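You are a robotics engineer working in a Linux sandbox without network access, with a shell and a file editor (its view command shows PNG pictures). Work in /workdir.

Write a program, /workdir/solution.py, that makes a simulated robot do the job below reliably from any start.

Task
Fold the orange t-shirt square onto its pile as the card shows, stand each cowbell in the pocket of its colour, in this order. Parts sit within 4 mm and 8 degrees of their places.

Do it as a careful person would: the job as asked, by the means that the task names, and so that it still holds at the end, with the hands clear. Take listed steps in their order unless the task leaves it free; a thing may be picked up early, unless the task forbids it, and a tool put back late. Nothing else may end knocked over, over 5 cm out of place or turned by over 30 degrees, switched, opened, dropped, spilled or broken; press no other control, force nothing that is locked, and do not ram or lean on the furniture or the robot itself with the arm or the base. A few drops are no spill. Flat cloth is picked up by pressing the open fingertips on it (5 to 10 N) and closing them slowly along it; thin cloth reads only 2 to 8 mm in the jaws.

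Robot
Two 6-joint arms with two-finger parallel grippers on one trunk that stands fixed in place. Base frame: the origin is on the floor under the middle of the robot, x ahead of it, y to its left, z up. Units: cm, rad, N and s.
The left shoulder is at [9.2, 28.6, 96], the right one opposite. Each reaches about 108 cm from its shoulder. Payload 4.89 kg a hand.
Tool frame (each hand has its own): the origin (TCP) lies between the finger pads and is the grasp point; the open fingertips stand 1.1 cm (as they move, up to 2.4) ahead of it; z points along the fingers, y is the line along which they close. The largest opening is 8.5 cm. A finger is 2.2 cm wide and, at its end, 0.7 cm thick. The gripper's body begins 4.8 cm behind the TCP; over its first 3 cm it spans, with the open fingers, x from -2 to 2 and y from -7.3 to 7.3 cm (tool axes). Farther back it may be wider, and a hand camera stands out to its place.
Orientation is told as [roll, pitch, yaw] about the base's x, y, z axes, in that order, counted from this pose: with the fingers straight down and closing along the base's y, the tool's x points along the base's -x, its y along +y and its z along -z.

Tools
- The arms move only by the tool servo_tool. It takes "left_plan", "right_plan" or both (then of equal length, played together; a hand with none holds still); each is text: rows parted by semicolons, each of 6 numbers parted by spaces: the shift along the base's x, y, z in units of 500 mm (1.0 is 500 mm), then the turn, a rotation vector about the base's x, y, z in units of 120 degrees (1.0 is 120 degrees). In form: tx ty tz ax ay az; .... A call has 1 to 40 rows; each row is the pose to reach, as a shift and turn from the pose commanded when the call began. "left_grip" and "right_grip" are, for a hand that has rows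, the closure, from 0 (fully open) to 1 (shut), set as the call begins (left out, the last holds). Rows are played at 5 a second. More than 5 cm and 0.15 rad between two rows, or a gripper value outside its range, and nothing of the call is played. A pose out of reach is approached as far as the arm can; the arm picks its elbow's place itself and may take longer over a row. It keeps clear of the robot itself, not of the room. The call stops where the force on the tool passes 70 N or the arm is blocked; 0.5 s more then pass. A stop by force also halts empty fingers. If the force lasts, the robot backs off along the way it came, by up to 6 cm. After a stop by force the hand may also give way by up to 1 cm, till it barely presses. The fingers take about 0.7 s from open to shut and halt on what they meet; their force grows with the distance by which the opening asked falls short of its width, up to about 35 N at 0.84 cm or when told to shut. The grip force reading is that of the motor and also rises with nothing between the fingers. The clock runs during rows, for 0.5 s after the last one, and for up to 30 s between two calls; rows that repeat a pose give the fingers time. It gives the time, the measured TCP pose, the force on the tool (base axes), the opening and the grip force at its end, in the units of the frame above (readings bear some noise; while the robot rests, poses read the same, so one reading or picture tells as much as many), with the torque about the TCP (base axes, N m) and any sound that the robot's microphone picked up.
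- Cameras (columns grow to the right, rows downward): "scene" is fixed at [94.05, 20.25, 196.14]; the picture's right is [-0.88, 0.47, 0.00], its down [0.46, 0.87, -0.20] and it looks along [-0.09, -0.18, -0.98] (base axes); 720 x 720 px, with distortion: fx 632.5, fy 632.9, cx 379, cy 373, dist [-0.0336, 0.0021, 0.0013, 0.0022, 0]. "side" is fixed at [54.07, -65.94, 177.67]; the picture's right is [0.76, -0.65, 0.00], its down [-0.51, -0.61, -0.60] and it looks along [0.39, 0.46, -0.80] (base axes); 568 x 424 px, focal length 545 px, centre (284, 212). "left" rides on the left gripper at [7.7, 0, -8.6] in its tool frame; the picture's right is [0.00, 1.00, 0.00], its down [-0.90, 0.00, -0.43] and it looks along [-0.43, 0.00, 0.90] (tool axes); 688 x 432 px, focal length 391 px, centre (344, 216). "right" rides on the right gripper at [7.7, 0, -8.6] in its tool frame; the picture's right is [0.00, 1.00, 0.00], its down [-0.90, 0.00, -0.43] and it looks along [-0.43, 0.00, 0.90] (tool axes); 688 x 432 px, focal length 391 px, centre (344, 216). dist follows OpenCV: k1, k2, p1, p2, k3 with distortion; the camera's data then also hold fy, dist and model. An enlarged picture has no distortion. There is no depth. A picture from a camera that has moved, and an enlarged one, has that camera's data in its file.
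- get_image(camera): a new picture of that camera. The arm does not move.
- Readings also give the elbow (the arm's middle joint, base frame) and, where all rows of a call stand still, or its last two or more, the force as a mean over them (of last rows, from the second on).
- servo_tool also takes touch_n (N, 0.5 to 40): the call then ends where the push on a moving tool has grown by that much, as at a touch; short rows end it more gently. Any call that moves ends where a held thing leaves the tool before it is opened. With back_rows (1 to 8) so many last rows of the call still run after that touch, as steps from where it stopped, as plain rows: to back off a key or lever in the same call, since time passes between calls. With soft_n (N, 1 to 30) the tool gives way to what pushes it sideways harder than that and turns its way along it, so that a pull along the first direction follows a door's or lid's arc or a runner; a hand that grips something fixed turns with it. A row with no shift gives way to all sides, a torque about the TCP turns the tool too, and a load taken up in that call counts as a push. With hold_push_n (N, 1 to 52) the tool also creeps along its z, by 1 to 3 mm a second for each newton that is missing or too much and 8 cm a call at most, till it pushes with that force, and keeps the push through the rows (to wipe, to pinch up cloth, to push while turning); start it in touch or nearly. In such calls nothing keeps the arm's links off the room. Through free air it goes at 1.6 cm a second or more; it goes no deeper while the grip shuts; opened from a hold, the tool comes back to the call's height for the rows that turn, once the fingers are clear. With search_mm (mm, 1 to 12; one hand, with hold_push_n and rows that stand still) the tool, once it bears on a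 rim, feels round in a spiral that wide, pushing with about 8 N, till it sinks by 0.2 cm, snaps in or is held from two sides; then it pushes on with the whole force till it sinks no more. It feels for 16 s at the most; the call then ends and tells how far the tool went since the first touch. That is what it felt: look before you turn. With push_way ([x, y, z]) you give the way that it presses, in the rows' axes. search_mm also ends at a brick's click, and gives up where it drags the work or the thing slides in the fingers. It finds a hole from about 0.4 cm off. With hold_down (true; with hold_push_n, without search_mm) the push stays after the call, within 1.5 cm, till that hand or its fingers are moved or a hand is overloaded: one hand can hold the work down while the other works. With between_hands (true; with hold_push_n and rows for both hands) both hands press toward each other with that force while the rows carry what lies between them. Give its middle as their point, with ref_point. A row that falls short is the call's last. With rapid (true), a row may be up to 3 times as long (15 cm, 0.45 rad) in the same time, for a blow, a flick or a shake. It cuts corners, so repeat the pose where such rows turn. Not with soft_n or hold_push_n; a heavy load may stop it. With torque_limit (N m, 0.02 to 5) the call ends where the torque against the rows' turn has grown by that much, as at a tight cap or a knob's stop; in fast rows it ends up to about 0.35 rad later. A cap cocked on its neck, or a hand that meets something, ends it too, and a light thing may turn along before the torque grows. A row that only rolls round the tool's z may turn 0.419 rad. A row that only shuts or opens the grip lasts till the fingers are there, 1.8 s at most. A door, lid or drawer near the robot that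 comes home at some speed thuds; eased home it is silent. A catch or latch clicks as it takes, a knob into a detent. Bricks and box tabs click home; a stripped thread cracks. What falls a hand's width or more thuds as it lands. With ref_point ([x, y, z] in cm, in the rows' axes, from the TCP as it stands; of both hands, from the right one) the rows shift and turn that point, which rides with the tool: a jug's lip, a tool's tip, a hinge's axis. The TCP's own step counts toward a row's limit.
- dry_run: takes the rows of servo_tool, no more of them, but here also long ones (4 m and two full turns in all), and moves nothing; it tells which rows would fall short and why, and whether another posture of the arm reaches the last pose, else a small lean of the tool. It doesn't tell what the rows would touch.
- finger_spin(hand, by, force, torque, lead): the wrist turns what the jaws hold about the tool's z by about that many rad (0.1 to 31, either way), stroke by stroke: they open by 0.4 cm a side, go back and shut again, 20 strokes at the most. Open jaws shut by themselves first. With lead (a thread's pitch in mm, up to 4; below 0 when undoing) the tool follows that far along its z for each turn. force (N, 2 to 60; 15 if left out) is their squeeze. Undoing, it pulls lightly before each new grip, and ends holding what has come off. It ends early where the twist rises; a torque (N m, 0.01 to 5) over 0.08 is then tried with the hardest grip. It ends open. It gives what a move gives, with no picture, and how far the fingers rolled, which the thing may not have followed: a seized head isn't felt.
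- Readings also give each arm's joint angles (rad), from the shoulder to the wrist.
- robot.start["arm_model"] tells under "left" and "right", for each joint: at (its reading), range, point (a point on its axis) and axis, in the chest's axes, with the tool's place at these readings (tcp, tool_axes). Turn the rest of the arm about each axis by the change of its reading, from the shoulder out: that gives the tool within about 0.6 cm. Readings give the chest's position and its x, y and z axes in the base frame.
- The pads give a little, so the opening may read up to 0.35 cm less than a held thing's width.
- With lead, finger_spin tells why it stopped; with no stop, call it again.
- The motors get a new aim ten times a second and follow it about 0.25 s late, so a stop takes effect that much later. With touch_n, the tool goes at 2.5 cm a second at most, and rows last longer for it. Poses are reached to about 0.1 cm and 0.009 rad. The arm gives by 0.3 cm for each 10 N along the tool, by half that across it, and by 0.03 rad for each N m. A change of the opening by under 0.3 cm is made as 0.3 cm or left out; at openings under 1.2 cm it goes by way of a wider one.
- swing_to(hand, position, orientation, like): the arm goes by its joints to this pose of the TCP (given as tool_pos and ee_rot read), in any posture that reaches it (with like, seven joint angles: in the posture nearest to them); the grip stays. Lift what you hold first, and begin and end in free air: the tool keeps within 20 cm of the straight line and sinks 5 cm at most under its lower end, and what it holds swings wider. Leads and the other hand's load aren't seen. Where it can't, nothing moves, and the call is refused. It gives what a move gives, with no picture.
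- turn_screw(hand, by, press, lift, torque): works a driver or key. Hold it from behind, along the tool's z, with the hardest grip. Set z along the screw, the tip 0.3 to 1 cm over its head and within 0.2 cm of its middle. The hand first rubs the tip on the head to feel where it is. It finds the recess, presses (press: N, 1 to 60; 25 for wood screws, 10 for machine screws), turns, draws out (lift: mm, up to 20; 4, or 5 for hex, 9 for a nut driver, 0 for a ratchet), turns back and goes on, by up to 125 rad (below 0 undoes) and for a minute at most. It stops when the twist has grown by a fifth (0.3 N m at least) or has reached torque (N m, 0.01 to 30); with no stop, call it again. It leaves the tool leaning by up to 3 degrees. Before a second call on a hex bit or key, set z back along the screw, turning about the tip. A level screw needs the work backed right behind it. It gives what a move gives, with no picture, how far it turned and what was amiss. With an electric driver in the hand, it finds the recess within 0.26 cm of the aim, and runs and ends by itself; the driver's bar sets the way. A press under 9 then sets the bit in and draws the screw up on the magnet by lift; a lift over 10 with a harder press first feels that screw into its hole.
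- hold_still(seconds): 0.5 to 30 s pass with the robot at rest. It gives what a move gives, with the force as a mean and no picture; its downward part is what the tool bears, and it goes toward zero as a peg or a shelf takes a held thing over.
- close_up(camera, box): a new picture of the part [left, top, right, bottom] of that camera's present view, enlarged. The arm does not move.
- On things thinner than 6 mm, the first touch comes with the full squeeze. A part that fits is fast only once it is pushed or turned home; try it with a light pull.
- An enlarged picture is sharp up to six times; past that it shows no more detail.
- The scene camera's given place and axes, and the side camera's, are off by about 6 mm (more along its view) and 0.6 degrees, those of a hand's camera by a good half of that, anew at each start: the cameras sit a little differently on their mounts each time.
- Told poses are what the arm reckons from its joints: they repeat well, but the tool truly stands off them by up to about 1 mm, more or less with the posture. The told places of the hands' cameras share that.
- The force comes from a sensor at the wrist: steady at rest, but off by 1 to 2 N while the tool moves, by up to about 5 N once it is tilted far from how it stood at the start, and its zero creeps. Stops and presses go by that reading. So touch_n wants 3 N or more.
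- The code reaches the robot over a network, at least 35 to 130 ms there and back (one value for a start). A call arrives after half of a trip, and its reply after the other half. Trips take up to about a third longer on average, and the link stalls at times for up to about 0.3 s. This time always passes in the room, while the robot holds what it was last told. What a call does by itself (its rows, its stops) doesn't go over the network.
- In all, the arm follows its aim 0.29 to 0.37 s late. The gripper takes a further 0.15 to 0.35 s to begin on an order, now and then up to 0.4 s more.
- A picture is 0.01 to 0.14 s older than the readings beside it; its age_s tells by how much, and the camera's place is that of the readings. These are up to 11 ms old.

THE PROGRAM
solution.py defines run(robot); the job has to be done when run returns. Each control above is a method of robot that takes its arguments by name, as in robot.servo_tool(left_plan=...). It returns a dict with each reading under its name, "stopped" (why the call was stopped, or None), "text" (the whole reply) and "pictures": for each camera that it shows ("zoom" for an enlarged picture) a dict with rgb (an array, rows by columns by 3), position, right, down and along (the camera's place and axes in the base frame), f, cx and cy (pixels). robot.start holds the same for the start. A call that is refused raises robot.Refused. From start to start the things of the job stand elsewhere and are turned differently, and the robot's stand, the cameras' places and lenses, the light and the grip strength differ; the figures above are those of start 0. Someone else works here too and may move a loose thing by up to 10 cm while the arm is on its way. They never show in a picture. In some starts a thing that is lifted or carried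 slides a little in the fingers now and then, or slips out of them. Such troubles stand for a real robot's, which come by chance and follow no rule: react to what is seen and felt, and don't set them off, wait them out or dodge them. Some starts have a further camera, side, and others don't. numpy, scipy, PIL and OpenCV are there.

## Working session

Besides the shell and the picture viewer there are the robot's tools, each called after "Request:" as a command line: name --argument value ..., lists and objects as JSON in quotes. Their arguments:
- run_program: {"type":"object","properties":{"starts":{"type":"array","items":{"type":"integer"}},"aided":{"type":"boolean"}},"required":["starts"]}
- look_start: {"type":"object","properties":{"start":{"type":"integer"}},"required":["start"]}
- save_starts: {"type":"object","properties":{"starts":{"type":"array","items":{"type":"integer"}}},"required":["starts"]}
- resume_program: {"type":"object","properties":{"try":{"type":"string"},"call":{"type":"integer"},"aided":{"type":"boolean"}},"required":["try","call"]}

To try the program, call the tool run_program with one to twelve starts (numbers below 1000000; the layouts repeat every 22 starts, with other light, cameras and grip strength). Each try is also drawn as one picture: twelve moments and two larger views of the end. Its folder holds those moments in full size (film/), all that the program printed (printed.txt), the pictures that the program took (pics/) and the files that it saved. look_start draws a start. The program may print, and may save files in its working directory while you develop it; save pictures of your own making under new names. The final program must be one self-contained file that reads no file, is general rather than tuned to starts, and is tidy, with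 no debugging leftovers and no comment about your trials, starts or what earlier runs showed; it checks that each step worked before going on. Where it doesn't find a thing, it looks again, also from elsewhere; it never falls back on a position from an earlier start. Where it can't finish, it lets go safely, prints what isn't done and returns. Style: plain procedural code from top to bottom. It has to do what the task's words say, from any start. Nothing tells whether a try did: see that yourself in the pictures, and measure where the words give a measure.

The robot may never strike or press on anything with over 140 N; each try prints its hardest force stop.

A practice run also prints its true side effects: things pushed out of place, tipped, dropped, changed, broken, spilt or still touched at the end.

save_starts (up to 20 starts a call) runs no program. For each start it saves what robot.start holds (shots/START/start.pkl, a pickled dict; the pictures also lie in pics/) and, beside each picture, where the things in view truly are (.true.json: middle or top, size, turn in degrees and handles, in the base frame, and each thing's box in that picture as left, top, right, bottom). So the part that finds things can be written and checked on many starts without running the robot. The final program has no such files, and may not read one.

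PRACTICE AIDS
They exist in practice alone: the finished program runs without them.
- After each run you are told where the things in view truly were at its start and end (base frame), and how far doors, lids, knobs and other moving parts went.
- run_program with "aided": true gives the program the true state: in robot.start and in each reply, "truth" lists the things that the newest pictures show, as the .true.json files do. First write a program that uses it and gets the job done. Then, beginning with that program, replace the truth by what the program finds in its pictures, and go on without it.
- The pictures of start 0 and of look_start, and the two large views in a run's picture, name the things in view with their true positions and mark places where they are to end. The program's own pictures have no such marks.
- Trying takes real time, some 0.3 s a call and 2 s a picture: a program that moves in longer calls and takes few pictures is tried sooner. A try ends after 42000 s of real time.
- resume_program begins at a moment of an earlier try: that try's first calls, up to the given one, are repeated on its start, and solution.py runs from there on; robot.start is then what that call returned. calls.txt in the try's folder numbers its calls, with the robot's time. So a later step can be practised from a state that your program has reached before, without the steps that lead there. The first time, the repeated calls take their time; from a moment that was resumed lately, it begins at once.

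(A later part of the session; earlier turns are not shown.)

```bash
cd /workdir && cat src/d_things.py
```

```text
# ---------------------------------------------------------------- room for the hand

def slab(middle, yaw, half, height):
    """Points all over a level rectangle."""
    local = np.stack(np.meshgrid(*[np.linspace(-size, size, int(2 * size) + 2) for size in half]), -1).reshape(-1, 2)
    return np.column_stack([local @ about_z(yaw)[:2, :2].T + middle, np.full(len(local), height)])


def obstacles(without):
    """Points on all things on the table but one."""
    bell = np.vstack([BELL_BODY[::2], (BELL_BODY[:24:2] + BELL_BODY[24:48:2]) / 2, BELL_LOOP])
    parts = [bell @ pose[1].T + pose[0] for colour, pose in state["bells"].items() if colour != without]
    parts.append(slab(*state["pile"], PILE_HEIGHT + 2.5))
    if without != "board":
        parts += [slab(*state["board"], BOARD_HALF, height) for height in (1.2, POCKET_RIM)]
    if "heap" in state:
        middle = state["heap"].mean(0)
        parts += [np.insert(middle + (state["heap"][::2] - middle) * size, 2, height, 1)
                  for size, height in ((1.3, 0.8), (1.0, 3.0), (0.8, 6.0))]
    return np.vstack(parts)


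def hand_boxes(width):
    """Middles and half sizes of boxes round the pads, the links, the body, the wrist and the camera."""
    ahead = tips_ahead(width)
    return (np.array([(0, 0, ahead - 1.9), (0, 0, ahead - 5.5), (0, 0, -6.4), (0, 0, -18), (7.0, 0, -9.5)]),
            np.array([(1.1, width / 2 + 0.75, 1.9), (1.4, width / 2 + 2.5, 1.7), (2.0, 5.6 + width / 5, 1.6),
                      (4.2, 4.4, 10), (2.8, 3.0, 2.2)]))


def over_table(pose, width):
    middles, halves = hand_boxes(width)
    return (pose[0][2] + middles @ pose[1][2] - halves @ np.abs(pose[1][2])).min()


def has_room(hand, pose, width, points):
    """Whether the hand reaches a pose and touches neither the table nor any of the points there."""
    if lean_of(pose[1]) > 56 or over_table(pose, width) < 0.15 or not reaches(hand, pose):
        return False
    middles, halves = hand_boxes(width)
    local = (points[np.linalg.norm(points - pose[0], axis=1) < 22] - pose[0]) @ pose[1]
    return np.linalg.norm(np.maximum(np.abs(local[:, None] - middles) - halves, 0), axis=-1).min(initial=9) > 0.4


def awkwardness(hand, pose):
    """A cost for a pose: rolled far, near the end of the reach or over on the other arm's side."""
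    spare, roll, _ = posture(hand, pose)
    return max(0, abs(roll) - 60) / 20 + max(0, 6 - spare) / 2 + 3 * (hand != nearer_hand(pose[0][:2]))


# ---------------------------------------------------------------- carrying bells

def bell_grasps(pose):
    """Ways to hold a bell, the best first, as hand, pose and the bell's width between the fingers."""
    if stands(pose):
        yaw = bearing(pose[1][:, 0])
        kinds = [(yaw + turn, lean, along, (2.5, 3.6)[turn % 180 > 0], 4 * (turn % 180 > 0) + abs(lean) / 6 + 3 * (along > 3))
                 for turn in (0, 90, 180, 270) for lean in (0, 14, -14, 26, -26, 36) for along in (2.7, 3.6)]
    else:
        mouth = bearing(-pose[1][:, 2])
        kinds = [(mouth + turn, lean, 2.4, 3.6, cost) for turn, lean, cost in (
            (0, 37, 0), (180, -50, 0), (0, 0, 5), (180, 0, 5), (0, 20, 8), (180, 25, 8), (180, 37, 10))]
    found = []
    for yaw, lean, along, width, cost in kinds:
        turn, point = grip_turn(yaw, lean), pose[0] + along * pose[1][:, 2]
        grasp = tips_at(point, point[2], turn, width - 0.4)
        floor = pose[0][2] - 1.25 * (not stands(pose))
        grasp = backed(grasp, -1.0 + max(0.0, floor + 0.3 - over_table(backed(grasp, -1.0), 2.5)) / -turn[2, 2])
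        found += [(cost + awkwardness(hand, grasp), hand, grasp, width) for hand in HANDS if reaches(hand, grasp)]
    return [way[1:] for way in sorted(found, key=lambda way: way[0])]


def plan_carry(colour, goals):
    """The hand, its grasp, the bell's width and the first of the goals that it can be taken to, or None."""
    pose, points = state["bells"][colour], obstacles(colour)
    for hand, grasp, width in bell_grasps(pose):
        if has_room(hand, grasp, width + 2.0, points) and reaches(hand, backed(grasp, 8)):
            for goal in goals:
                there = carried(grasp, pose, goal)
                if has_room(hand, there, width + 1.1, points) and reaches(hand, shifted(there, UP * 8)):
                    return hand, grasp, width, goal
    return None


def pick_bell(colour, goals):
    """Looks at a bell from just above and takes it. Returns the plan for it, or None if it isn't in the hand."""
    hand, grasp, width, _ = plan_carry(colour, goals)
    travel({hand: backed(grasp, 8)}, {hand: OPEN})
    shot, old = take(hand), state["bells"][colour]
    score, pose = fit_bell(shot, bell_place(old), 3.0, old[0][2] - 1.25 * (not stands(old)), not stands(old))
    if score < 0.36:
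        return None
    state["bells"][colour] = pose
    plan = plan_carry(colour, goals) if stands(pose) == stands(old) else None
    if plan is None:
        return None
    hand, grasp, width, _ = plan
    if angle_between(grasp, state["aim"][hand]) > 17 or hand != shot["camera"]:
        travel({hand: backed(grasp, 8)})
    move(hand, [backed(grasp, 6)], widths={hand: width + 2.0}, hold=2)
    if move(hand, [grasp], step=0.5, hold=1, touch_n=6):
        set_fingers({hand: 0.0}, 4)
        if width - 1.4 < opening(hand) < width + 0.2:
            return plan
    let_go_of_bell(hand, width)
    return None


def let_go_of_bell(hand, width):
    set_fingers({hand: width + 1.1}, 3)
    move(hand, [backed(state["aim"][hand], 5), raised(backed(state["aim"][hand], 5))], step=3)


def carry_height(colour, start, end):
    """How far above the table a carried bell stays clear of what stands along its way."""
    points = obstacles(colour)
    beside = to_segment(points[:, :2], start, end)
    return 1.5 + max(points[beside < 4.5, 2].max(initial=0), points[beside < 11, 2].max(initial=0) - 4)


def lower_bell(hand, pose):
    """Lowers the held bell till it touches. Returns how far above the pose that is, or None if nothing is there."""
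    if move(hand, [shifted(pose, UP * 1.1)], step=0.5, touch_n=6):
        if move(hand, [shifted(pose, -UP * 0.7)], step=0.2, touch_n=4):
            return None
    return measured(hand)[0][2] - pose[0][2]


def held_bell(shot, hand, expected):
    """The pose of the bell in the hand, which may have slid or swung between the pads."""
    position, turn = measured(hand)
    shifts = grid(1.0, 0.05)[:, [0, 2, 1]] @ turn.T
    best = (0.3, expected)
    for swing in range(-24, 25, 2):
        swung = Rotation.from_rotvec(turn[:, 1] * np.radians(swing)).as_matrix()
        pose = carried(expected, (position, turn), (position, swung @ turn))
        scores = edge_match(shot, bell_outline(shot, pose), shifts) - 0.15 * np.abs(shifts @ turn[:, 0])
        if scores.max() > best[0]:
            best = scores.max(), shifted(pose, shifts[scores.argmax()])
    return best[1]


def carry_bell(colour, goals, into_pocket=False):
    """Takes a bell to the first of the goals that it can get to. Tells whether it was set down there."""
    plan = pick_bell(colour, goals)
    if plan is None:
        return False
    hand, grasp, width, goal = plan
    pose = state["bells"][colour]
    there = carried(grasp, pose, goal)
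    height = carry_height(colour, bell_place(pose), bell_place(goal)) + 1.5 * (not stands(pose))
    way = [shifted(grasp, UP * max(1.5, height - pose[0][2])), shifted(there, UP * max(2.2, height - goal[0][2]))]
    done = move(hand, way + [shifted(there, UP * 2.2)], step=3, hold=1) and opening(hand) > 1.0
    if done and into_pocket:
        done = seat_held_bell(hand, colour, carried(pose, grasp, measured(hand)), goal)
    elif done:
        done = lower_bell(hand, there) is not None
    if not done and opening(hand) > 1.0:
        move(hand, [shifted(state["aim"][hand], -UP * 12)], step=0.4, touch_n=4)
    let_go_of_bell(hand, width)
    return done


def seat_held_bell(hand, colour, expected, goal):
    """Measures the held bell and the board in one picture, then feels the bell into its pocket."""
    shot = take(hand)
    board = fit_board(shot, state["board"], 0.8)
    if board is not None:
        note_board(shot, board)
    yaw = state["board"][1] + 180 * (goal[1][:2, 0] @ heading(state["board"][1]) < 0)
    goal = pocket_pose(colour)[0], about_z(yaw)
    there = carried(measured(hand), held_bell(shot, hand, expected), goal)
    there = carried(state["aim"][hand], measured(hand), there)
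    for offset in ((0, 0), (0.25, 0), (-0.25, 0), (0, 0.25), (0, -0.25), (0.3, 0.3), (-0.3, -0.3), (0.3, -0.3), (-0.3, 0.3)):
        pose = shifted(there, goal[1] @ (*offset, 0))
        move(hand, [shifted(pose, UP * 1.2)], step=1, hold=1)
        gap = lower_bell(hand, pose)
        if gap is None or gap < 0.25:
            return gap is not None
        move(hand, [shifted(state["aim"][hand], UP * 0.7)])
    return False


def gap_to(areas, places):
    return np.min([to_rectangle(places, *area) for area in areas], axis=0)


def free_spots(colour, keep_off, near):
    """Places to set a bell down outside some areas: those near a place and with room round them first."""
    places = grid(34, 1.5)[:, :2] + (34, -34)
    points = obstacles(colour)
    room = np.min(np.linalg.norm(places[:, None] - points[points[:, 2] < 2, :2], axis=-1), 1)
    reach = np.min([np.linalg.norm(places - state["shoulder"][hand][:2], axis=1) for hand in HANDS], 0)
    good = on_table(places, 3.0) & (room > 3.2) & (gap_to([(*state["board"], BOARD_HALF), *keep_off], places) > 3.2)
    cost = np.linalg.norm(places - near, axis=1) + 3 * np.maximum(0, 7 - room) + 2 * np.maximum(0, np.abs(reach - 70) - 16)
    return places[good][np.argsort(cost[good])][:40]


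def set_aside(colour, keep_off, near=None):
    """Stands a bell on a free spot. One that lies so that it can't be stood up is first turned round."""
    pose = state["bells"][colour]
    spots = free_spots(colour, keep_off, bell_place(pose) if near is None else near)
    yaw = bearing(pose[1][:, 0] if stands(pose) else -pose[1][:, 2])
    turns = (0, 30, -30, 60, -60, 90, -90, 120, -120, 150, -150, 180)
    choices = [[bell_pose(spot, yaw + 90 * (not stands(pose)) + turn) for spot in spots for turn in turns]]
    if not stands(pose):
        inward = bearing(state["shoulder"][nearer_hand(bell_place(pose))][:2] - bell_place(pose))
        choices.append([bell_pose(spot, inward + turn, lying=True) for spot in spots for turn in turns[:5]])
    for goals in choices:
        if plan_carry(colour, goals):
            carry_bell(colour, goals)
            return True
    return False


# ---------------------------------------------------------------- sliding the board

def board_way(start, end):
    return [(start[0] + (end[0] - start[0]) * share, start[1] + (end[1] - start[1]) * share) for share in np.linspace(0, 1, 9)]


def swept(start, end, offset):
    """The areas that the board, and a hand that holds it this far from its middle, pass over."""
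    way = board_way(start, end)
    return ([(*board, BOARD_HALF) for board in way]
            + [(middle + offset * heading(yaw + 90), yaw, np.array([6.6, 1.5])) for middle, yaw in way])


def plan_slide(goal, points):
    """The hand, the offset of its grasp and its poses for sliding the board to a goal: past the fewest bells."""
    bells = np.array([bell_place(pose) for pose in state["bells"].values()])
    plans = []
    for offset in (0, 2.7, -2.7, 5.4, -5.4, 8.1, -8.1, 10.8, -10.8):
        hits = np.sum(gap_to(swept(state["board"], goal, offset), bells) < 2.4)
        for hand, side, lean in ((hand, side, lean) for hand in HANDS for side in (90, -90) for lean in (0, 18, 32)):
            poses = [tips_at(middle + offset * heading(yaw + 90), 0.5 + 0.018 * lean, grip_turn(yaw + side, lean), 6.6)
                     for middle, yaw in board_way(state["board"], goal)]
            if all(has_room(hand, pose, OPEN - 0.5, points) for pose in poses[::4]):
                cost = 10 * hits + abs(offset) / 3 + lean / 6 + max(awkwardness(hand, pose) for pose in poses[::4])
                plans.append((cost, hand, offset, poses))
    return min(plans, key=lambda plan: plan[0])[1:] if plans else None


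def slide_board(goal):
    """Looks at the board from just above, takes it across its width and slides it along the table."""
    hand, _, poses = plan_slide(goal, np.empty((0, 3)))
    travel({hand: backed(poses[0], 14)}, {hand: OPEN})
    shot = take(hand)
    board = fit_board(shot, state["board"], 1.0)
    if board is None:
        return
    note_board(shot, board)
    hand, _, poses = plan_slide(goal, np.empty((0, 3)))
    travel({hand: backed(poses[0], 7)}, {hand: OPEN - 0.5})
    if move(hand, poses[:1], step=0.5, touch_n=6):
        set_fingers({hand: 6.0}, 3)
        if opening(hand) > 6.15:
            move(hand, poses, step=1.5, hold=1)
    set_fingers({hand: OPEN - 0.5}, 3)
    move(hand, [backed(state["aim"][hand], 7)])


def board_refuge(area):
    """The place outside an area to which the board is slid with the least ado."""
    middle, yaw = state["board"]
    shifts = grid(40, 1.0)[:, :2]
    shifts = shifts[on_table(middle + shifts, 4.0)]
    bells = np.array([bell_place(pose) for pose in state["bells"].values()])
    staying = bells[to_rectangle(bells, *area) > 3.0]
    reach = np.min([np.linalg.norm(middle + shifts - state["shoulder"][hand][:2], axis=1) for hand in HANDS], 0)
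    best = (np.inf,)
    for turn in range(-90, 91, 10):
        rim = pieces(box(middle, yaw + turn, BOARD_HALF, 0), True, 2.0)[:, 0, :2] + shifts[:, None]
        overhang = np.maximum(rim[..., 1].max(1), -3 * rim[..., 0].min(1)).clip(0)
        hits = np.zeros((len(shifts), len(staying)), bool)
        for share in np.linspace(0, 1, 6):
            hits |= to_rectangle(staying - share * shifts[:, None], middle, yaw + share * turn, BOARD_HALF) < 2.4
        cost = np.linalg.norm(shifts, axis=1) + abs(turn) / 4 + 8 * hits.sum(1) + 1.5 * overhang + 2 * (reach - 88).clip(0)
        cost[(to_rectangle(rim, *area).min(1) < 0.7) | (overhang > 7.5)] = np.inf
        if cost.min() < best[0]:
            best = cost.min(), middle + shifts[cost.argmin()], yaw + turn
    if np.isinf(best[0]):
        raise Trouble("there is no room on the table to fold the shirt")
    return best[1:]


def arrange(goal_of_board, keep_off):
    """Slides the board to where the function goal_of_board says, and takes the bells out of its way and the areas."""
    for _ in range(16):
        goal, areas = goal_of_board(), []
        if goal is not None:
            plan = plan_slide(goal, np.empty((0, 3)))
            if plan is None:
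                raise Trouble("the board is out of reach")
            areas = swept(state["board"], goal, plan[1])
        blocking = [colour for colour, pose in state["bells"].items()
                    if areas and gap_to(areas, bell_place(pose)) < 2.4 or keep_off and gap_to(keep_off, bell_place(pose)) < 2.6]
        if blocking:
            if not any(set_aside(colour, areas + keep_off) for colour in blocking):
                raise Trouble("a cowbell is in the way and cannot be moved")
        elif goal is not None:
            slide_board(goal)
        else:
            return
        survey()
    raise Trouble("the board and the cowbells don't get to their places")


def clear_area(area):
    def refuge():
        inside = to_rectangle(slab(*state["board"], BOARD_HALF, 0)[:, :2], *area).min() < -0.3
        if inside and "board's home" not in state:
            state["board's home"] = state["board"]
        return board_refuge(area) if inside else None

    arrange(refuge, [area])


def put_board_back():
    def home():
        middle, yaw = state.get("board's home", state["board"])
        astray = np.linalg.norm(middle - state["board"][0]) > 1.5 or abs(yaw - state["board"][1]) > 6
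        return (middle, yaw) if astray else None

    arrange(home, [])


# ---------------------------------------------------------------- the bells into their pockets

def check_pockets():
    """Looks at the board from close by and notes which bells stand in their pockets."""
    shot = look(state["board"][0], 34, 12, min(state["board"][1] + np.array([0, 180]), key=lambda yaw: abs(wrap(
        yaw - bearing(state["board"][0] - state["shoulder"][nearer_hand(state["board"][0])][:2])))))
    board = fit_board(shot, state["board"], 1.0) or spot_board(shot)
    if board is None:
        return False
    note_board(shot, board)
    for colour in list(state["seated"]):
        goal = pocket_pose(colour)
        score, pose = fit_bell(shot, bell_place(goal), 1.0, POCKET_FLOOR)
        off, turned = np.linalg.norm(pose[0] - goal[0]), abs(wrap(bearing(pose[1][:, 0]) - board[1], 180))
        if score < 0.35 or not stands(pose) or off > 0.4 or turned > 9 or bell_colour(shot, pose) != colour:
            state["seated"].remove(colour)
    return True


def seat_bells():
    for _ in range(24):
        waiting = [colour for colour in COLOURS if colour not in state["seated"] and colour in state["bells"]]
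        if not waiting:
            if check_pockets() and len(state["seated"]) == len(COLOURS):
                return
        for colour in waiting:
            pocket = pocket_pose(colour)
            goals = [pocket, (pocket[0], about_z(180) @ pocket[1])]
            if stands(state["bells"][colour]) and plan_carry(colour, goals):
                if carry_bell(colour, goals, into_pocket=True):
                    state["seated"].add(colour)
                break
        else:
            any(set_aside(colour, [], state["board"][0]) for colour in waiting)
        survey()
    raise Trouble("not in their pockets: " + ", ".join(sorted(set(COLOURS) - state["seated"])))
```

```bash
cd /workdir && cat src/e_shirt.py src/f_run.py
```

```text
# ---------------------------------------------------------------- pinching cloth

def level_grips(hand, tips, turn):
    """Ways to get the fingertips to a place, the cheapest first: leaned so that both stay about level, swung round if need be."""
    level, outward = bearing(np.cross(turn[:, 1], UP)), bearing(tips - state["shoulder"][hand])
    ways = []
    for swing, lean, tilt in itertools.product(range(-75, 76, 15), range(-72, 73, 6), (0, 6)):
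        option = leaning(tilt, outward) @ about_z(swing) @ leaning(lean, level) @ turn
        if lean_of(option) < 50 and reaches(hand, tips_at(tips, tips[2], option), 1.3):
            ways.append((abs(swing) + abs(lean) / 2 + 3 * tilt + max(0, lean_of(option) - max(25, lean_of(turn))), option))
    return sorted(ways, key=lambda way: way[0])[:40]


def pinch_poses(grasps, widths):
    """The poses nearest to the wished-for grasps that the arms reach without meeting each other."""
    choices = itertools.product(*(level_grips(hand, *grasp) for hand, grasp in grasps.items()))
    for choice in sorted(choices, key=lambda ways: sum(way[0] for way in ways)):
        poses = {hand: tips_at(tips, tips[2] + 0.011 * lean_of(turn), turn, widths[hand])
                 for (hand, (tips, _)), (_, turn) in zip(grasps.items(), choice)}
        if len(poses) == 1 or arms_apart(poses) > 3.0:
            return poses
    raise Trouble("the shirt lies out of reach")


def pinch(grasps, widths):
    """Presses open fingertips on the cloth and shuts them. A grasp is the point on the cloth and the hand's turn."""
    widths = dict(zip(grasps, widths))
    poses = pinch_poses(grasps, widths)
    travel({hand: shifted(pose, UP * 6) for hand, pose in poses.items()}, widths, hold=2)
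    free = {hand: push_up(hand) for hand in poses}
    move_through([{hand: shifted(pose, UP * 1.5) for hand, pose in poses.items()}, poses], step=3, hold=2)
    for last in (False, False, False, True):
        lack = {hand: 7.0 - (push_up(hand) - free[hand]) for hand in poses}
        poses = {hand: shifted(pose, -UP * 0.03 * lack[hand]) for hand, pose in poses.items()}
        if last or max(lack.values()) < 5.5:
            break
        move_through([poses], hold=2)
    play({hand: [backed(pose, (tips_ahead(0) - tips_ahead(widths[hand])) * share) for share in (0.25, 0.5, 0.75, 1)]
          for hand, pose in poses.items()}, dict.fromkeys(poses, 0.0))
    if max(opening(hand) for hand in poses) > 0.9:
        set_fingers(dict.fromkeys(poses, 0.0))
    if holds_cloth(poses):
        return True
    let_go(poses)
    return False


def holds_cloth(hands):
    return min(opening(hand) for hand in hands) >= 0.1


def let_go(hands, width=3.0):
    """Opens the fingers a little and draws them off the cloth."""
    play({hand: [shifted(state["aim"][hand], UP * 0.06 * row) for row in (1, 2, 3)] for hand in hands}, dict.fromkeys(hands, width))
    move_through([{hand: shifted(backed(state["aim"][hand], 4), UP * rise) for hand in hands} for rise in (2, 8)])


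def draw_cloth(stations, step, hold=1):
    """Carries the held cloth through stations. If it is lost on the way, the hands take the rest back and let go."""
    start = {hand: state["aim"][hand] for hand in stations[0]}
    if move_through(stations, step=step, hold=hold) and holds_cloth(start):
        return True
    passed = np.argmin([sum(np.linalg.norm(station[hand][0] - state["aim"][hand][0]) for hand in start) for station in stations])
    move_through([*stations[:passed][::-1], {hand: shifted(pose, UP) for hand, pose in start.items()}], step=step)
    let_go(start)
    return False


def fold_over(ends, flips, step=3.0, flatness=0.5):
    """Carries the held cloth in an arch to these points and lets go. The hands tip over with it, as far as they have room."""
    def arch(hand, flip):
        start, turn = tips_of(state["aim"][hand]), state["aim"][hand][1]
        way = ends[hand] - start
        while flip > 0 and lean_of(leaning(flip, bearing(-way)) @ turn) > 48:
            flip -= 3
        return [tips_at(start + way * share, start[2] + way[2] * share + 0.3 * (1 - share)
                        + 0.35 * np.linalg.norm(way) * abs(np.sin(np.pi * share)) ** flatness, leaning(flip * share, bearing(-way)) @ turn)
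                for share in (0.04, 0.12, 0.25, 0.5, 0.75, 0.88, 0.96, 1.0)]

    options = [[dict(zip(ends, pair)) for pair in zip(*map(arch, ends, np.multiply(flips, shares)))]
               for shares in ((1, 1), (1, 0.5), (0.5, 1), (1, 0), (0, 1), (0, 0))]
    if not draw_cloth(max(options, key=lambda stations: min(4.0, least_gap(stations[3:]))), step):
        return False
    let_go(ends)
    return True


# ---------------------------------------------------------------- the folding frame
# The shirt is folded in a frame of its own, given as origin and axes: x runs in from the table's edge, and y along
# that edge from the shirt's middle toward its hem. The frame is a mirrored one where the hem lies to the right.

def hands_in(frame):
    """The hand on the hem's side and the hand on the collar's side."""
    return HANDS if np.linalg.det(frame[1]) > 0 else HANDS[::-1]


def table_point(frame, x, y, height=0.0):
    return frame[0] + frame[1] @ (x, y, height)


def placed(frame, pair):
    """A pair of poses in a folding frame, that on the hem's side first, as the hands' poses in the table's frame."""
    return {hand: (table_point(frame, *position), frame[1] @ turn * (1, np.linalg.det(frame[1]), 1))
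            for hand, (position, turn) in zip(hands_in(frame), pair)}


def turned(yaw, forward=0.0, left=0.0):
    """Fingers closing across the bearing yaw, leaned to the left and then away from the table's edge."""
    return leaning(forward, 0) @ leaning(left, 90) @ grip_turn(yaw)


def look_at_shirt(frame, middle, half, height, distance=50):
    """The shirt's outline in a frame; it is sought from higher up and by the other hand if need be."""
    middle = table_point(frame, *middle)[:2]
    hand = nearer_hand(middle)
    for hand, more in ((hand, 0), (hand, 8), (HANDS[hand == "left"], 4)):
        outline = shirt_outline(look(middle, distance + more, 12, bearing(frame[1][:, 0]), hand), middle, half + 2 * more, height)
        if outline is not None:
            return (outline - frame[0][:2]) @ frame[1][:2, :2]
    raise Trouble("the shirt cannot be found")


def check_size(outline, least, most, stage):
    size = np.ptp(outline, axis=0)
    if np.any(size < least) or np.any(size > most):
        raise Trouble("the shirt has not come to lie " + stage)


def edge_line(outline, axis, sign, low, high):
    """The straight line along one side of an outline, as its coordinate on an axis by the other coordinate."""
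    marks = np.arange(low, high, 0.5)
    near = np.abs(outline[:, 1 - axis] - marks[:, None]) < 0.3
    kept = near.any(1)
    if kept.sum() < 6:
        raise Trouble("the shirt doesn't lie as it should")
    values = sign * np.where(near, sign * outline[:, axis], -np.inf).max(1)
    for _ in range(3):
        line = np.poly1d(np.polyfit(marks[kept], values[kept], 1))
        misses = np.abs(values - line(marks))
        kept = misses < max(0.3, np.percentile(misses[kept], 85))
    return line


def extreme(outline, toward):
    """The middle of the part of an outline that lies farthest toward a bearing."""
    ahead = outline @ heading(toward)
    return outline[ahead > ahead.max() - 0.4].mean(0)


# ---------------------------------------------------------------- folding

TUNE = {"shoulder": 16.5, "flap": 4.6, "hem flap": 4.9, "sleeve yaw": 90, "rise": 7.0, "tilt": 30, "pull": 0.6}


def spread_shirt(frame):
    """Lifts the heap by a sleeve and the other shoulder, and draws it over the table's edge so that it lies open."""
    def both(x, height, half, forward, inward=10):
        return placed(frame, [tips_at((x, side * half), height, turned(-90 * side, forward, -inward * side)) for side in (1, -1)])

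    for _ in range(4):
        middle = state["heap"].mean(0)
        heap = shirt_outline(look(middle, 38, 8, hand="right"), middle, 22, 0.8)
        if heap is None or np.linalg.norm(heap.mean(0) - middle) > 5:
            survey_cloth()
            continue
        sleeve, shoulder = heap_ends(heap)
        axis = bearing(shoulder - sleeve)
        grasps = {"left": ((*sleeve, 0.1) + about_z(axis) @ (2.2, -2.1, 0), grip_turn(axis - 3.5, 15)),
                  "right": ((*shoulder, 0.15) + about_z(axis) @ (-1.3, 1.0, 0), grip_turn(axis + 138.5, 15))}
        if pinch(grasps, (5.0, 5.0)) and draw_cloth([
                {hand: shifted(state["aim"][hand], UP * 18) for hand in HANDS}, both(8, 34, 22, 0, 20), both(-6, 32, 22, 0), both(-5, 24, 22, 0),
                both(12, 16, 22, 0), both(29, 11, 22, 20), both(29, 8, 21, 25), both(22, 1, 20, 25)], 4.2, 0):
            let_go(HANDS, 3.5)
            del state["heap"]
            return
    raise Trouble("the shirt cannot be picked up")


def lay_face_down(frame, front):
    """Lifts the shirt by one side, lays it face down along the table's edge and folds that side in, at x = front."""
    def held(pair):
        """A hand whose wrist would roll too far on the way holds the cloth the other way round."""
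        return {hand: (position, turn @ about_z(180 * (abs(wrap(bearing(-frame[1][:, 1]) - bearing(frame[0] - state["shoulder"][hand]))) > 135)))
                for hand, (position, turn) in placed(frame, pair).items()}

    def both(beyond, height, forward):
        """Both hands at this height; at beyond = 0 the crease lies in its place."""
        return held([tips_at((front + beyond - flap, 1 + half * side), height, turned(-90, forward)) for flap, side in zip(flaps, (1, -1))])

    for attempt in range(3):
        outline = look_at_shirt(frame, (18, 0), 30, 0.4)
        check_size(outline, (22, 38), (46, 54), "spread out")
        collar = outline[outline[:, 0] > outline[:, 0].max() - 2.5, 1]
        out = np.clip((collar.max() + collar.min()) / 2, -2, 2) + TUNE["shoulder"]
        hem = extreme(outline[outline[:, 0] < outline[:, 0].min() + 9], 135) + (1.4 + 0.3 * attempt, -0.7 - 0.3 * attempt)
        shoulder = np.array([edge_line(outline, 0, 1, out - 3, out + 2)(out) - 1.8 - 0.4 * attempt, out])
        flaps, half = (TUNE["hem flap"], TUNE["flap"]), 19.9 - 0.27 * (TUNE["shoulder"] - 15)
        if not pinch(held([((*hem, 0.05), grip_turn(0, 33)), ((*shoulder, -0.05), grip_turn(0, 12))]), (3.5, 4.5)):
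            continue
        stations = [{hand: shifted(state["aim"][hand], UP * 10) for hand in HANDS}]
        for share, height, spread in ((0.25, 23, 15), (0.6, 36, 16.5), (1.0, 44, 17)):
            middle = (hem + shoulder) / 2 * (1 - share) + np.array([18, 1]) * share
            apart, turn = spread * heading(180 - 90 * share), grip_turn(-90 * share)
            stations.append(held([tips_at(middle + apart, height, leaning(25 * (1 - share), 0) @ turn),
                                  tips_at(middle - apart, height, leaning(20 * (1 - share), 45) @ turn)]))
        stations += [both(15.6, 44, 0)] + [both(37.6, 43, 55)] * 6
        stations += [both(*station) for station in ((38.6, 34.5, 55), (21.6, 17, 45), (4, 4, 45), (0, 1.3, 45))]
        ends = [table_point(frame, front + flaps[0], half - 0.3, 1.3), table_point(frame, front + flaps[1], 1 - half, 1.3)]
        if draw_cloth(stations, 4.1, 0) and fold_over(dict(zip(hands_in(frame), ends)), (85, 85), 2.0):
            return
    raise Trouble("the spread shirt cannot be picked up")


def fold_far_side(frame):
    """Folds the far side and its sleeve in, by the hem's corner and the sleeve's tip."""
    for attempt in range(3):
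        outline = look_at_shirt(frame, (18, 0), 30, 0.4)
        check_size(outline, (25, 39), (40, 51), "face down with one side folded in")
        collar, hem = outline[:, 1].min(), outline[:, 1].max()
        near = edge_line(outline, 0, -1, collar + 9, hem - 3)
        side = edge_line(outline, 0, 1, hem - 14, hem - 4.5)(hem - 2.5)
        hem = edge_line(outline, 1, 1, side - 13, side - 1.5)
        inset = 0.75 + 0.4 * attempt
        corner, tip = np.array([side - inset, hem(side - 1) - 1.3]), extreme(outline, 0) - inset * heading(TUNE["sleeve yaw"] - 90)
        grasps = placed(frame, [((*corner, 0.0), grip_turn(-90)), ((*tip, -0.05), grip_turn(TUNE["sleeve yaw"]))])
        if not pinch(grasps, (3.5, 3.5)):
            continue
        ends = {}
        for hand, place in zip(grasps, (corner, tip)):
            closing = frame[1][:, :2].T @ state["aim"][hand][1][:, 1]
            held = place - 1.75 * closing * np.sign(closing[0]) - (0.5 * abs(closing[1]), 0)
            x = 2 * (near(held[1]) + FOLDED[1] - 0.8) - held[0] - TUNE["pull"]
            ends[hand] = table_point(frame, x, held[1] + (place is corner) * (hem(x) - hem(side - 1)) / 2, 1.4)
        if fold_over(ends, (45, 45)):
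            return
    raise Trouble("the shirt's far side cannot be picked up")


def fold_in_half(frame):
    """Brings collar and hem together with the collar on top, which turns the print up."""
    def strain(pair):
        """How badly the way to the hem suits the arms when the hands take the collar's corners in this order."""
        stations = [placed(frame, [tips_at((x, y + shift), 0, turn) for (x, y, _), turn in pair]) for shift in (0, 20, 40)]
        return max(extra_lean(hand, station[hand]) for station in stations for hand in HANDS) + 8 * max(0, 4 - least_gap(stations))

    for attempt in range(4):
        outline = look_at_shirt(frame, (13, 0), 28, 0.6, 46)
        check_size(outline, (14, 39), (24, 51), "in a strip")
        collar, hem = outline[:, 1].min(), outline[:, 1].max()
        near, far = edge_line(outline, 0, -1, collar + 9, hem - 3), edge_line(outline, 0, 1, collar + 16, hem - 3)
        middle, width = (near + far) / 2, 4.2 + 0.3 * attempt
        corners = [((x, outline[np.abs(outline[:, 0] - x) < 1.1, 1].min() - 0.7 + width / 2, 0.1), leaning(7, 90) @ grip_turn(0, lean))
                   for x, lean in ((far(collar + 3) - 1.9, 8), (near(collar + 3) + 2.6 + 0.3 * attempt, 38))]
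        pair = min(corners, corners[::-1], key=strain)
        if not pinch(placed(frame, pair), (width, width)):
            continue
        ends = {}
        for hand, ((x, y, _), _) in zip(hands_in(frame), pair):
            end = hem - 1.0 - (y + width / 2 - collar)
            ends[hand] = table_point(frame, x + middle(end) - middle(y), end, 2.4)
        if fold_over(ends, (42, 42), flatness=0.8):
            return
    raise Trouble("the shirt's collar cannot be picked up")


# ---------------------------------------------------------------- onto the pile

def find_pile(height=PILE_HEIGHT):
    for distance in (42, 54):
        middle = state["pile"][0]
        pile = pile_rectangle(look(middle, distance, 8, hand="right"), middle, height)
        if pile is not None:
            state["pile"] = pile
            if np.linalg.norm(pile[0] - middle) < 5:
                return
    if pile is None:
        raise Trouble("the pile cannot be found")


def slide_pile(goal, height):
    """Presses the right hand's open fingertips on the pile, slides it along the table and sees where it has got to."""
    for _ in range(3):
        middle = state["pile"][0]
        if np.linalg.norm(goal - middle) < 2.0:
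            return
        outward = bearing(middle + goal - 2 * state["shoulder"]["right"][:2])
        places = [place - 2 * heading(outward) for place in (middle, goal)]
        turns = [grip_turn(outward, lean) for lean in range(0, 52, 3)]
        turn = next((turn for turn in turns if all(reaches("right", tips_at(place, height, turn, OPEN)) for place in places)), None)
        if turn is None:
            raise Trouble("the pile is out of reach")
        travel({"right": tips_at(places[0], height + 3.5, turn, OPEN)}, {"right": OPEN})
        move("right", [tips_at(places[0], PILE_HEIGHT - 1, turn, OPEN)], step=0.5, touch_n=7)
        move("right", [shifted(state["aim"]["right"], (*(goal - middle), 0))], step=1.5, hold=1, hold_push_n=9, push_way=[0, 0, -1])
        move("right", [shifted(state["aim"]["right"], UP * 8)], step=2)
        state["pile"] = goal, *state["pile"][1:]
        find_pile(height)
    if np.linalg.norm(goal - state["pile"][0]) > 4.0:
        raise Trouble("the pile does not slide to where it should")


def trailing_pose(middle, yaw, lead, height, tilt):
    """The right hand at the right side of a folded shirt whose collar points to the bearing yaw."""
    return tips_at(middle - lead * heading(yaw + 90), height, leaning(tilt, yaw + 90) @ grip_turn(yaw))


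def pile_berth(packet):
    """Where the pile has to be for the right hand to lay the shirt on it; if it can, the pile stays where it is."""
    middle, yaw, _ = state["pile"]
    for place in np.linspace(middle, (14, packet[0][1]), 40):
        if extra_lean("right", trailing_pose(place, yaw, 7, 8, TUNE["tilt"])) < 21:
            return place
    raise Trouble("the pile is out of reach")


def approach(start):
    """The curve on which the folded shirt comes to the pile's left side: its places and the collar's bearings."""
    middle, yaw, _ = state["pile"]
    bend = middle + 0.55 * np.linalg.norm(start - middle) * heading(yaw + 90)
    shares = np.linspace(0, 1, 13)[:, None]
    places = (1 - shares) ** 2 * start + 2 * shares * (1 - shares) * bend + shares ** 2 * middle
    return places, np.array([bearing(way) + 90 for way in (1 - shares) * (bend - start) + shares * (middle - bend)])


def pressing_poses(middle, yaw, height, slant):
    """Both shut hands on opposite corners of the folded shirt; slant is the bearing of the left one from the collar's."""
    return {hand: tips_at(middle + 8.2 * side * heading(yaw + slant), height,
                          leaning(12, yaw + slant + 90 + 90 * side) @ grip_turn(yaw + slant - 95 - 90 * side))
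            for hand, side in SIDE.items()}


def turn_folded_shirt(packet, leftmost):
    """Presses on two corners of the folded shirt and slides it round, to where its way to the pile begins."""
    def strain(middle, yaw, slant):
        poses = pressing_poses(middle, yaw, 1, slant)
        return max(extra_lean(hand, poses[hand]) for hand in HANDS) + 8 * max(0, 4 - least_gap([poses]))

    pile = state["pile"]
    starts = [start for start in grid(30, 2.0)[:, :2] + packet[0]
              if 14 < start[0] < 27 and start[1] < leftmost and start[1] > pile[0][1] and to_rectangle(start, *pile) > 16]
    slant = 50 if packet[1] > -20 else 130
    start = min(starts, key=lambda start: abs(wrap(approach(start)[1][0] - pile[1])) / 2 + np.linalg.norm(start - pile[0]) / 3
                + strain(start, approach(start)[1][0], slant))
    yaw = approach(start)[1][0]
    travel(pressing_poses(*packet[:2], 8, slant), dict.fromkeys(HANDS, 0.0))
    move_through([pressing_poses(*packet[:2], 1.6, slant)], step=3)
    play({hand: [state["aim"][hand]] * 6 for hand in HANDS}, hold_push_n=10)
    height = np.mean([tips_of(state["aim"][hand])[2] for hand in HANDS])
    move_through([pressing_poses(packet[0] + (start - packet[0]) * share, packet[1] + wrap(yaw - packet[1]) * share, height, slant)
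                  for share in np.linspace(0, 1, 7)[1:]], step=1.8, hold=1, hold_push_n=10)
    move_through([{hand: shifted(state["aim"][hand], UP * 9) for hand in HANDS}], step=3)
    return start, yaw


def draw_onto_pile(packet):
    """Pinches the folded shirt's right side, trails it onto the pile and lays that side down on the pile's edge."""
    middle, yaw, half = packet
    rise, tilt = TUNE["rise"], TUNE["tilt"]
    if not pinch({"right": (np.array([*(middle - (half[1] - 1.7) * heading(yaw + 90)), 0.6]), grip_turn(yaw))}, [5.0]):
        return False
    last = half[1] - 2.8
    lead = last - 0.3 * rise
    places, yaws = approach(middle)
    way = [trailing_pose(middle, yaw, half[1] - 2, 2.5, 0), trailing_pose(middle, yaw, half[1] - 2.2, 0.7 * rise, 0.6 * tilt)]
    for place, yaw in zip(places[2:], yaws[2:]):
        climbed = np.clip((24 - np.linalg.norm(place - places[-1])) / 9, 0, 1)
        way.append(trailing_pose(place, yaw, lead, rise + PILE_HEIGHT * climbed, tilt))
    for share in (0.6, 0.3, 0.0):
        way.append(trailing_pose(place, yaw, last + (lead - last) * share ** 2, PILE_HEIGHT + 1.6 + (rise - 1.6) * share, tilt))
    if not draw_cloth([{"right": pose} for pose in way], 2.5):
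        return False
    let_go(["right"])
    return True


def overhang():
    """How far the stack stands out beyond the pile's own edges: at the collar, the left, the hem and the right."""
    middle, yaw, half = state["pile"]
    view = plan_view(look(middle, 42, 8, hand="right"), middle, 30, PILE_HEIGHT + 0.5, 5)
    parts = blobs(opened(cloth_mask(view), 7), 1)
    if not parts:
        raise Trouble("the pile cannot be found")
    local = (outline_of(view, parts[0]) - middle) @ about_z(yaw)[:2, :2]
    return np.concatenate([local.max(0) - half, -local.min(0) - half])


def nudge(toward, distance):
    """Pinches the shirt on the pile at the side that faces a bearing and draws it that way."""
    middle, yaw, half = state["pile"]
    edge = half[round(wrap(toward - yaw) / 90) % 2] - distance
    if pinch({"right": (np.array([*(middle + (edge - 1.7) * heading(toward)), PILE_HEIGHT + 0.6]), grip_turn(wrap(toward + 90, 180)))}, [4.5]):
        pose = state["aim"]["right"]
        if draw_cloth([{"right": shifted(pose, (*share * (distance - 1.0) * heading(toward), rise))} for share, rise in ((0, 1.2), (1, 1.2), (1, 0.8))], 1.0):
            let_go(["right"])


def put_on_pile(frame):
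    """Turns the folded shirt the way the pile lies and draws it onto that. A pile too far off is fetched and put back."""
    def folded_shirt(middle, yaw):
        outline = look_at_shirt((np.zeros(3), np.eye(3)), middle, 20, 1.0, 42)
        packet = rectangle_of(outline, yaw)
        check_size(np.array([-packet[2], packet[2]]), FOLDED - 4, FOLDED + 6, "folded in half")
        return packet

    packet = folded_shirt(table_point(frame, 12, 9)[:2], bearing(frame[1][:, 1]))
    find_pile()
    home = state["pile"][0]
    slide_pile(pile_berth(packet), PILE_HEIGHT)
    fetched = np.linalg.norm(state["pile"][0] - home) > 1.5
    middle, yaw = turn_folded_shirt(packet, frame[0][1] + 6)
    find_pile()
    if not any(draw_onto_pile(folded_shirt(middle, yaw)) for _ in range(3)):
        raise Trouble("the folded shirt cannot be drawn onto its pile")
    for last in (False, False, True):
        out = overhang()
        side = np.argmax(out)
        if last or out[side] < 2.3:
            break
        nudge(state["pile"][1] + 90 * side + 180, out[side] - 0.5)
    if fetched:
        slide_pile(home, PILE_HEIGHT + 2)
    if out[side] > 2.5:
        print("Not done well: the shirt stands out over its pile by %.1f cm." % out[side])


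# ---------------------------------------------------------------- the job

def folding_frame(line, mirror):
    return np.array([0.0, line, 0.0]), np.diag([1.0, mirror, 1.0])


def choose_workplace():
    """The folding frame in which the arms reach all parts of the shirt best, and the crease's distance from the edge."""
    mirror = -1 if bearing(state["axes"][0]) < -20 else 1

    def strain(line):
        frame = folding_frame(line, mirror)
        hem, neck = ((state["shoulder"][hand] - frame[0]) @ frame[1][:, :2] for hand in hands_in(frame))

        def beyond(shoulder, x, y, gain=0):
            """How far a place lies out of reach for a hand that gains so much by leaning along x."""
            return max(0.0, np.hypot(max(0, abs(x - shoulder[0]) - gain), y - shoulder[1]) - 91)

        collar = min(beyond(hem, 18, -21, 3) + beyond(neck, 4, 18, 12) + beyond(hem, 18, 18, 3),
                     1 + beyond(hem, 4, -21, 12) + beyond(neck, 18, 18, 7) + beyond(neck, 18, -21, 3))
        return (beyond(neck, 27, 17, 9) + beyond(hem, 27, 21) / 2 + beyond(neck, 35, -9) / 3 + collar
                + max(0.0, line + 54) / 3 + abs(hem[1] + neck[1]) / 40)

    line = min(np.arange(box(*state["pile"], 0)[:, 1].max() + 28, -29, 0.5), key=strain)
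    return folding_frame(line, mirror), 2.6 if strain(line) < 5 else 1.8


def fold_shirt():
    frame, front = choose_workplace()
    clear_area((table_point(frame, 14, 0)[:2] - (0, 2), 0.0, np.array([24, 27.5])))
    spread_shirt(folding_frame(frame[0][1], 1))
    lay_face_down(frame, front)
    fold_far_side(frame)
    fold_in_half(frame)
    put_on_pile(frame)


def run(robot):
    state.clear()
    state.update(robot=robot, reply=robot.start, tint={}, mount={}, bells={}, seated=set())
    first_survey()
    fold_shirt()
    survey()
    put_board_back()
    seat_bells()
    travel({})
```

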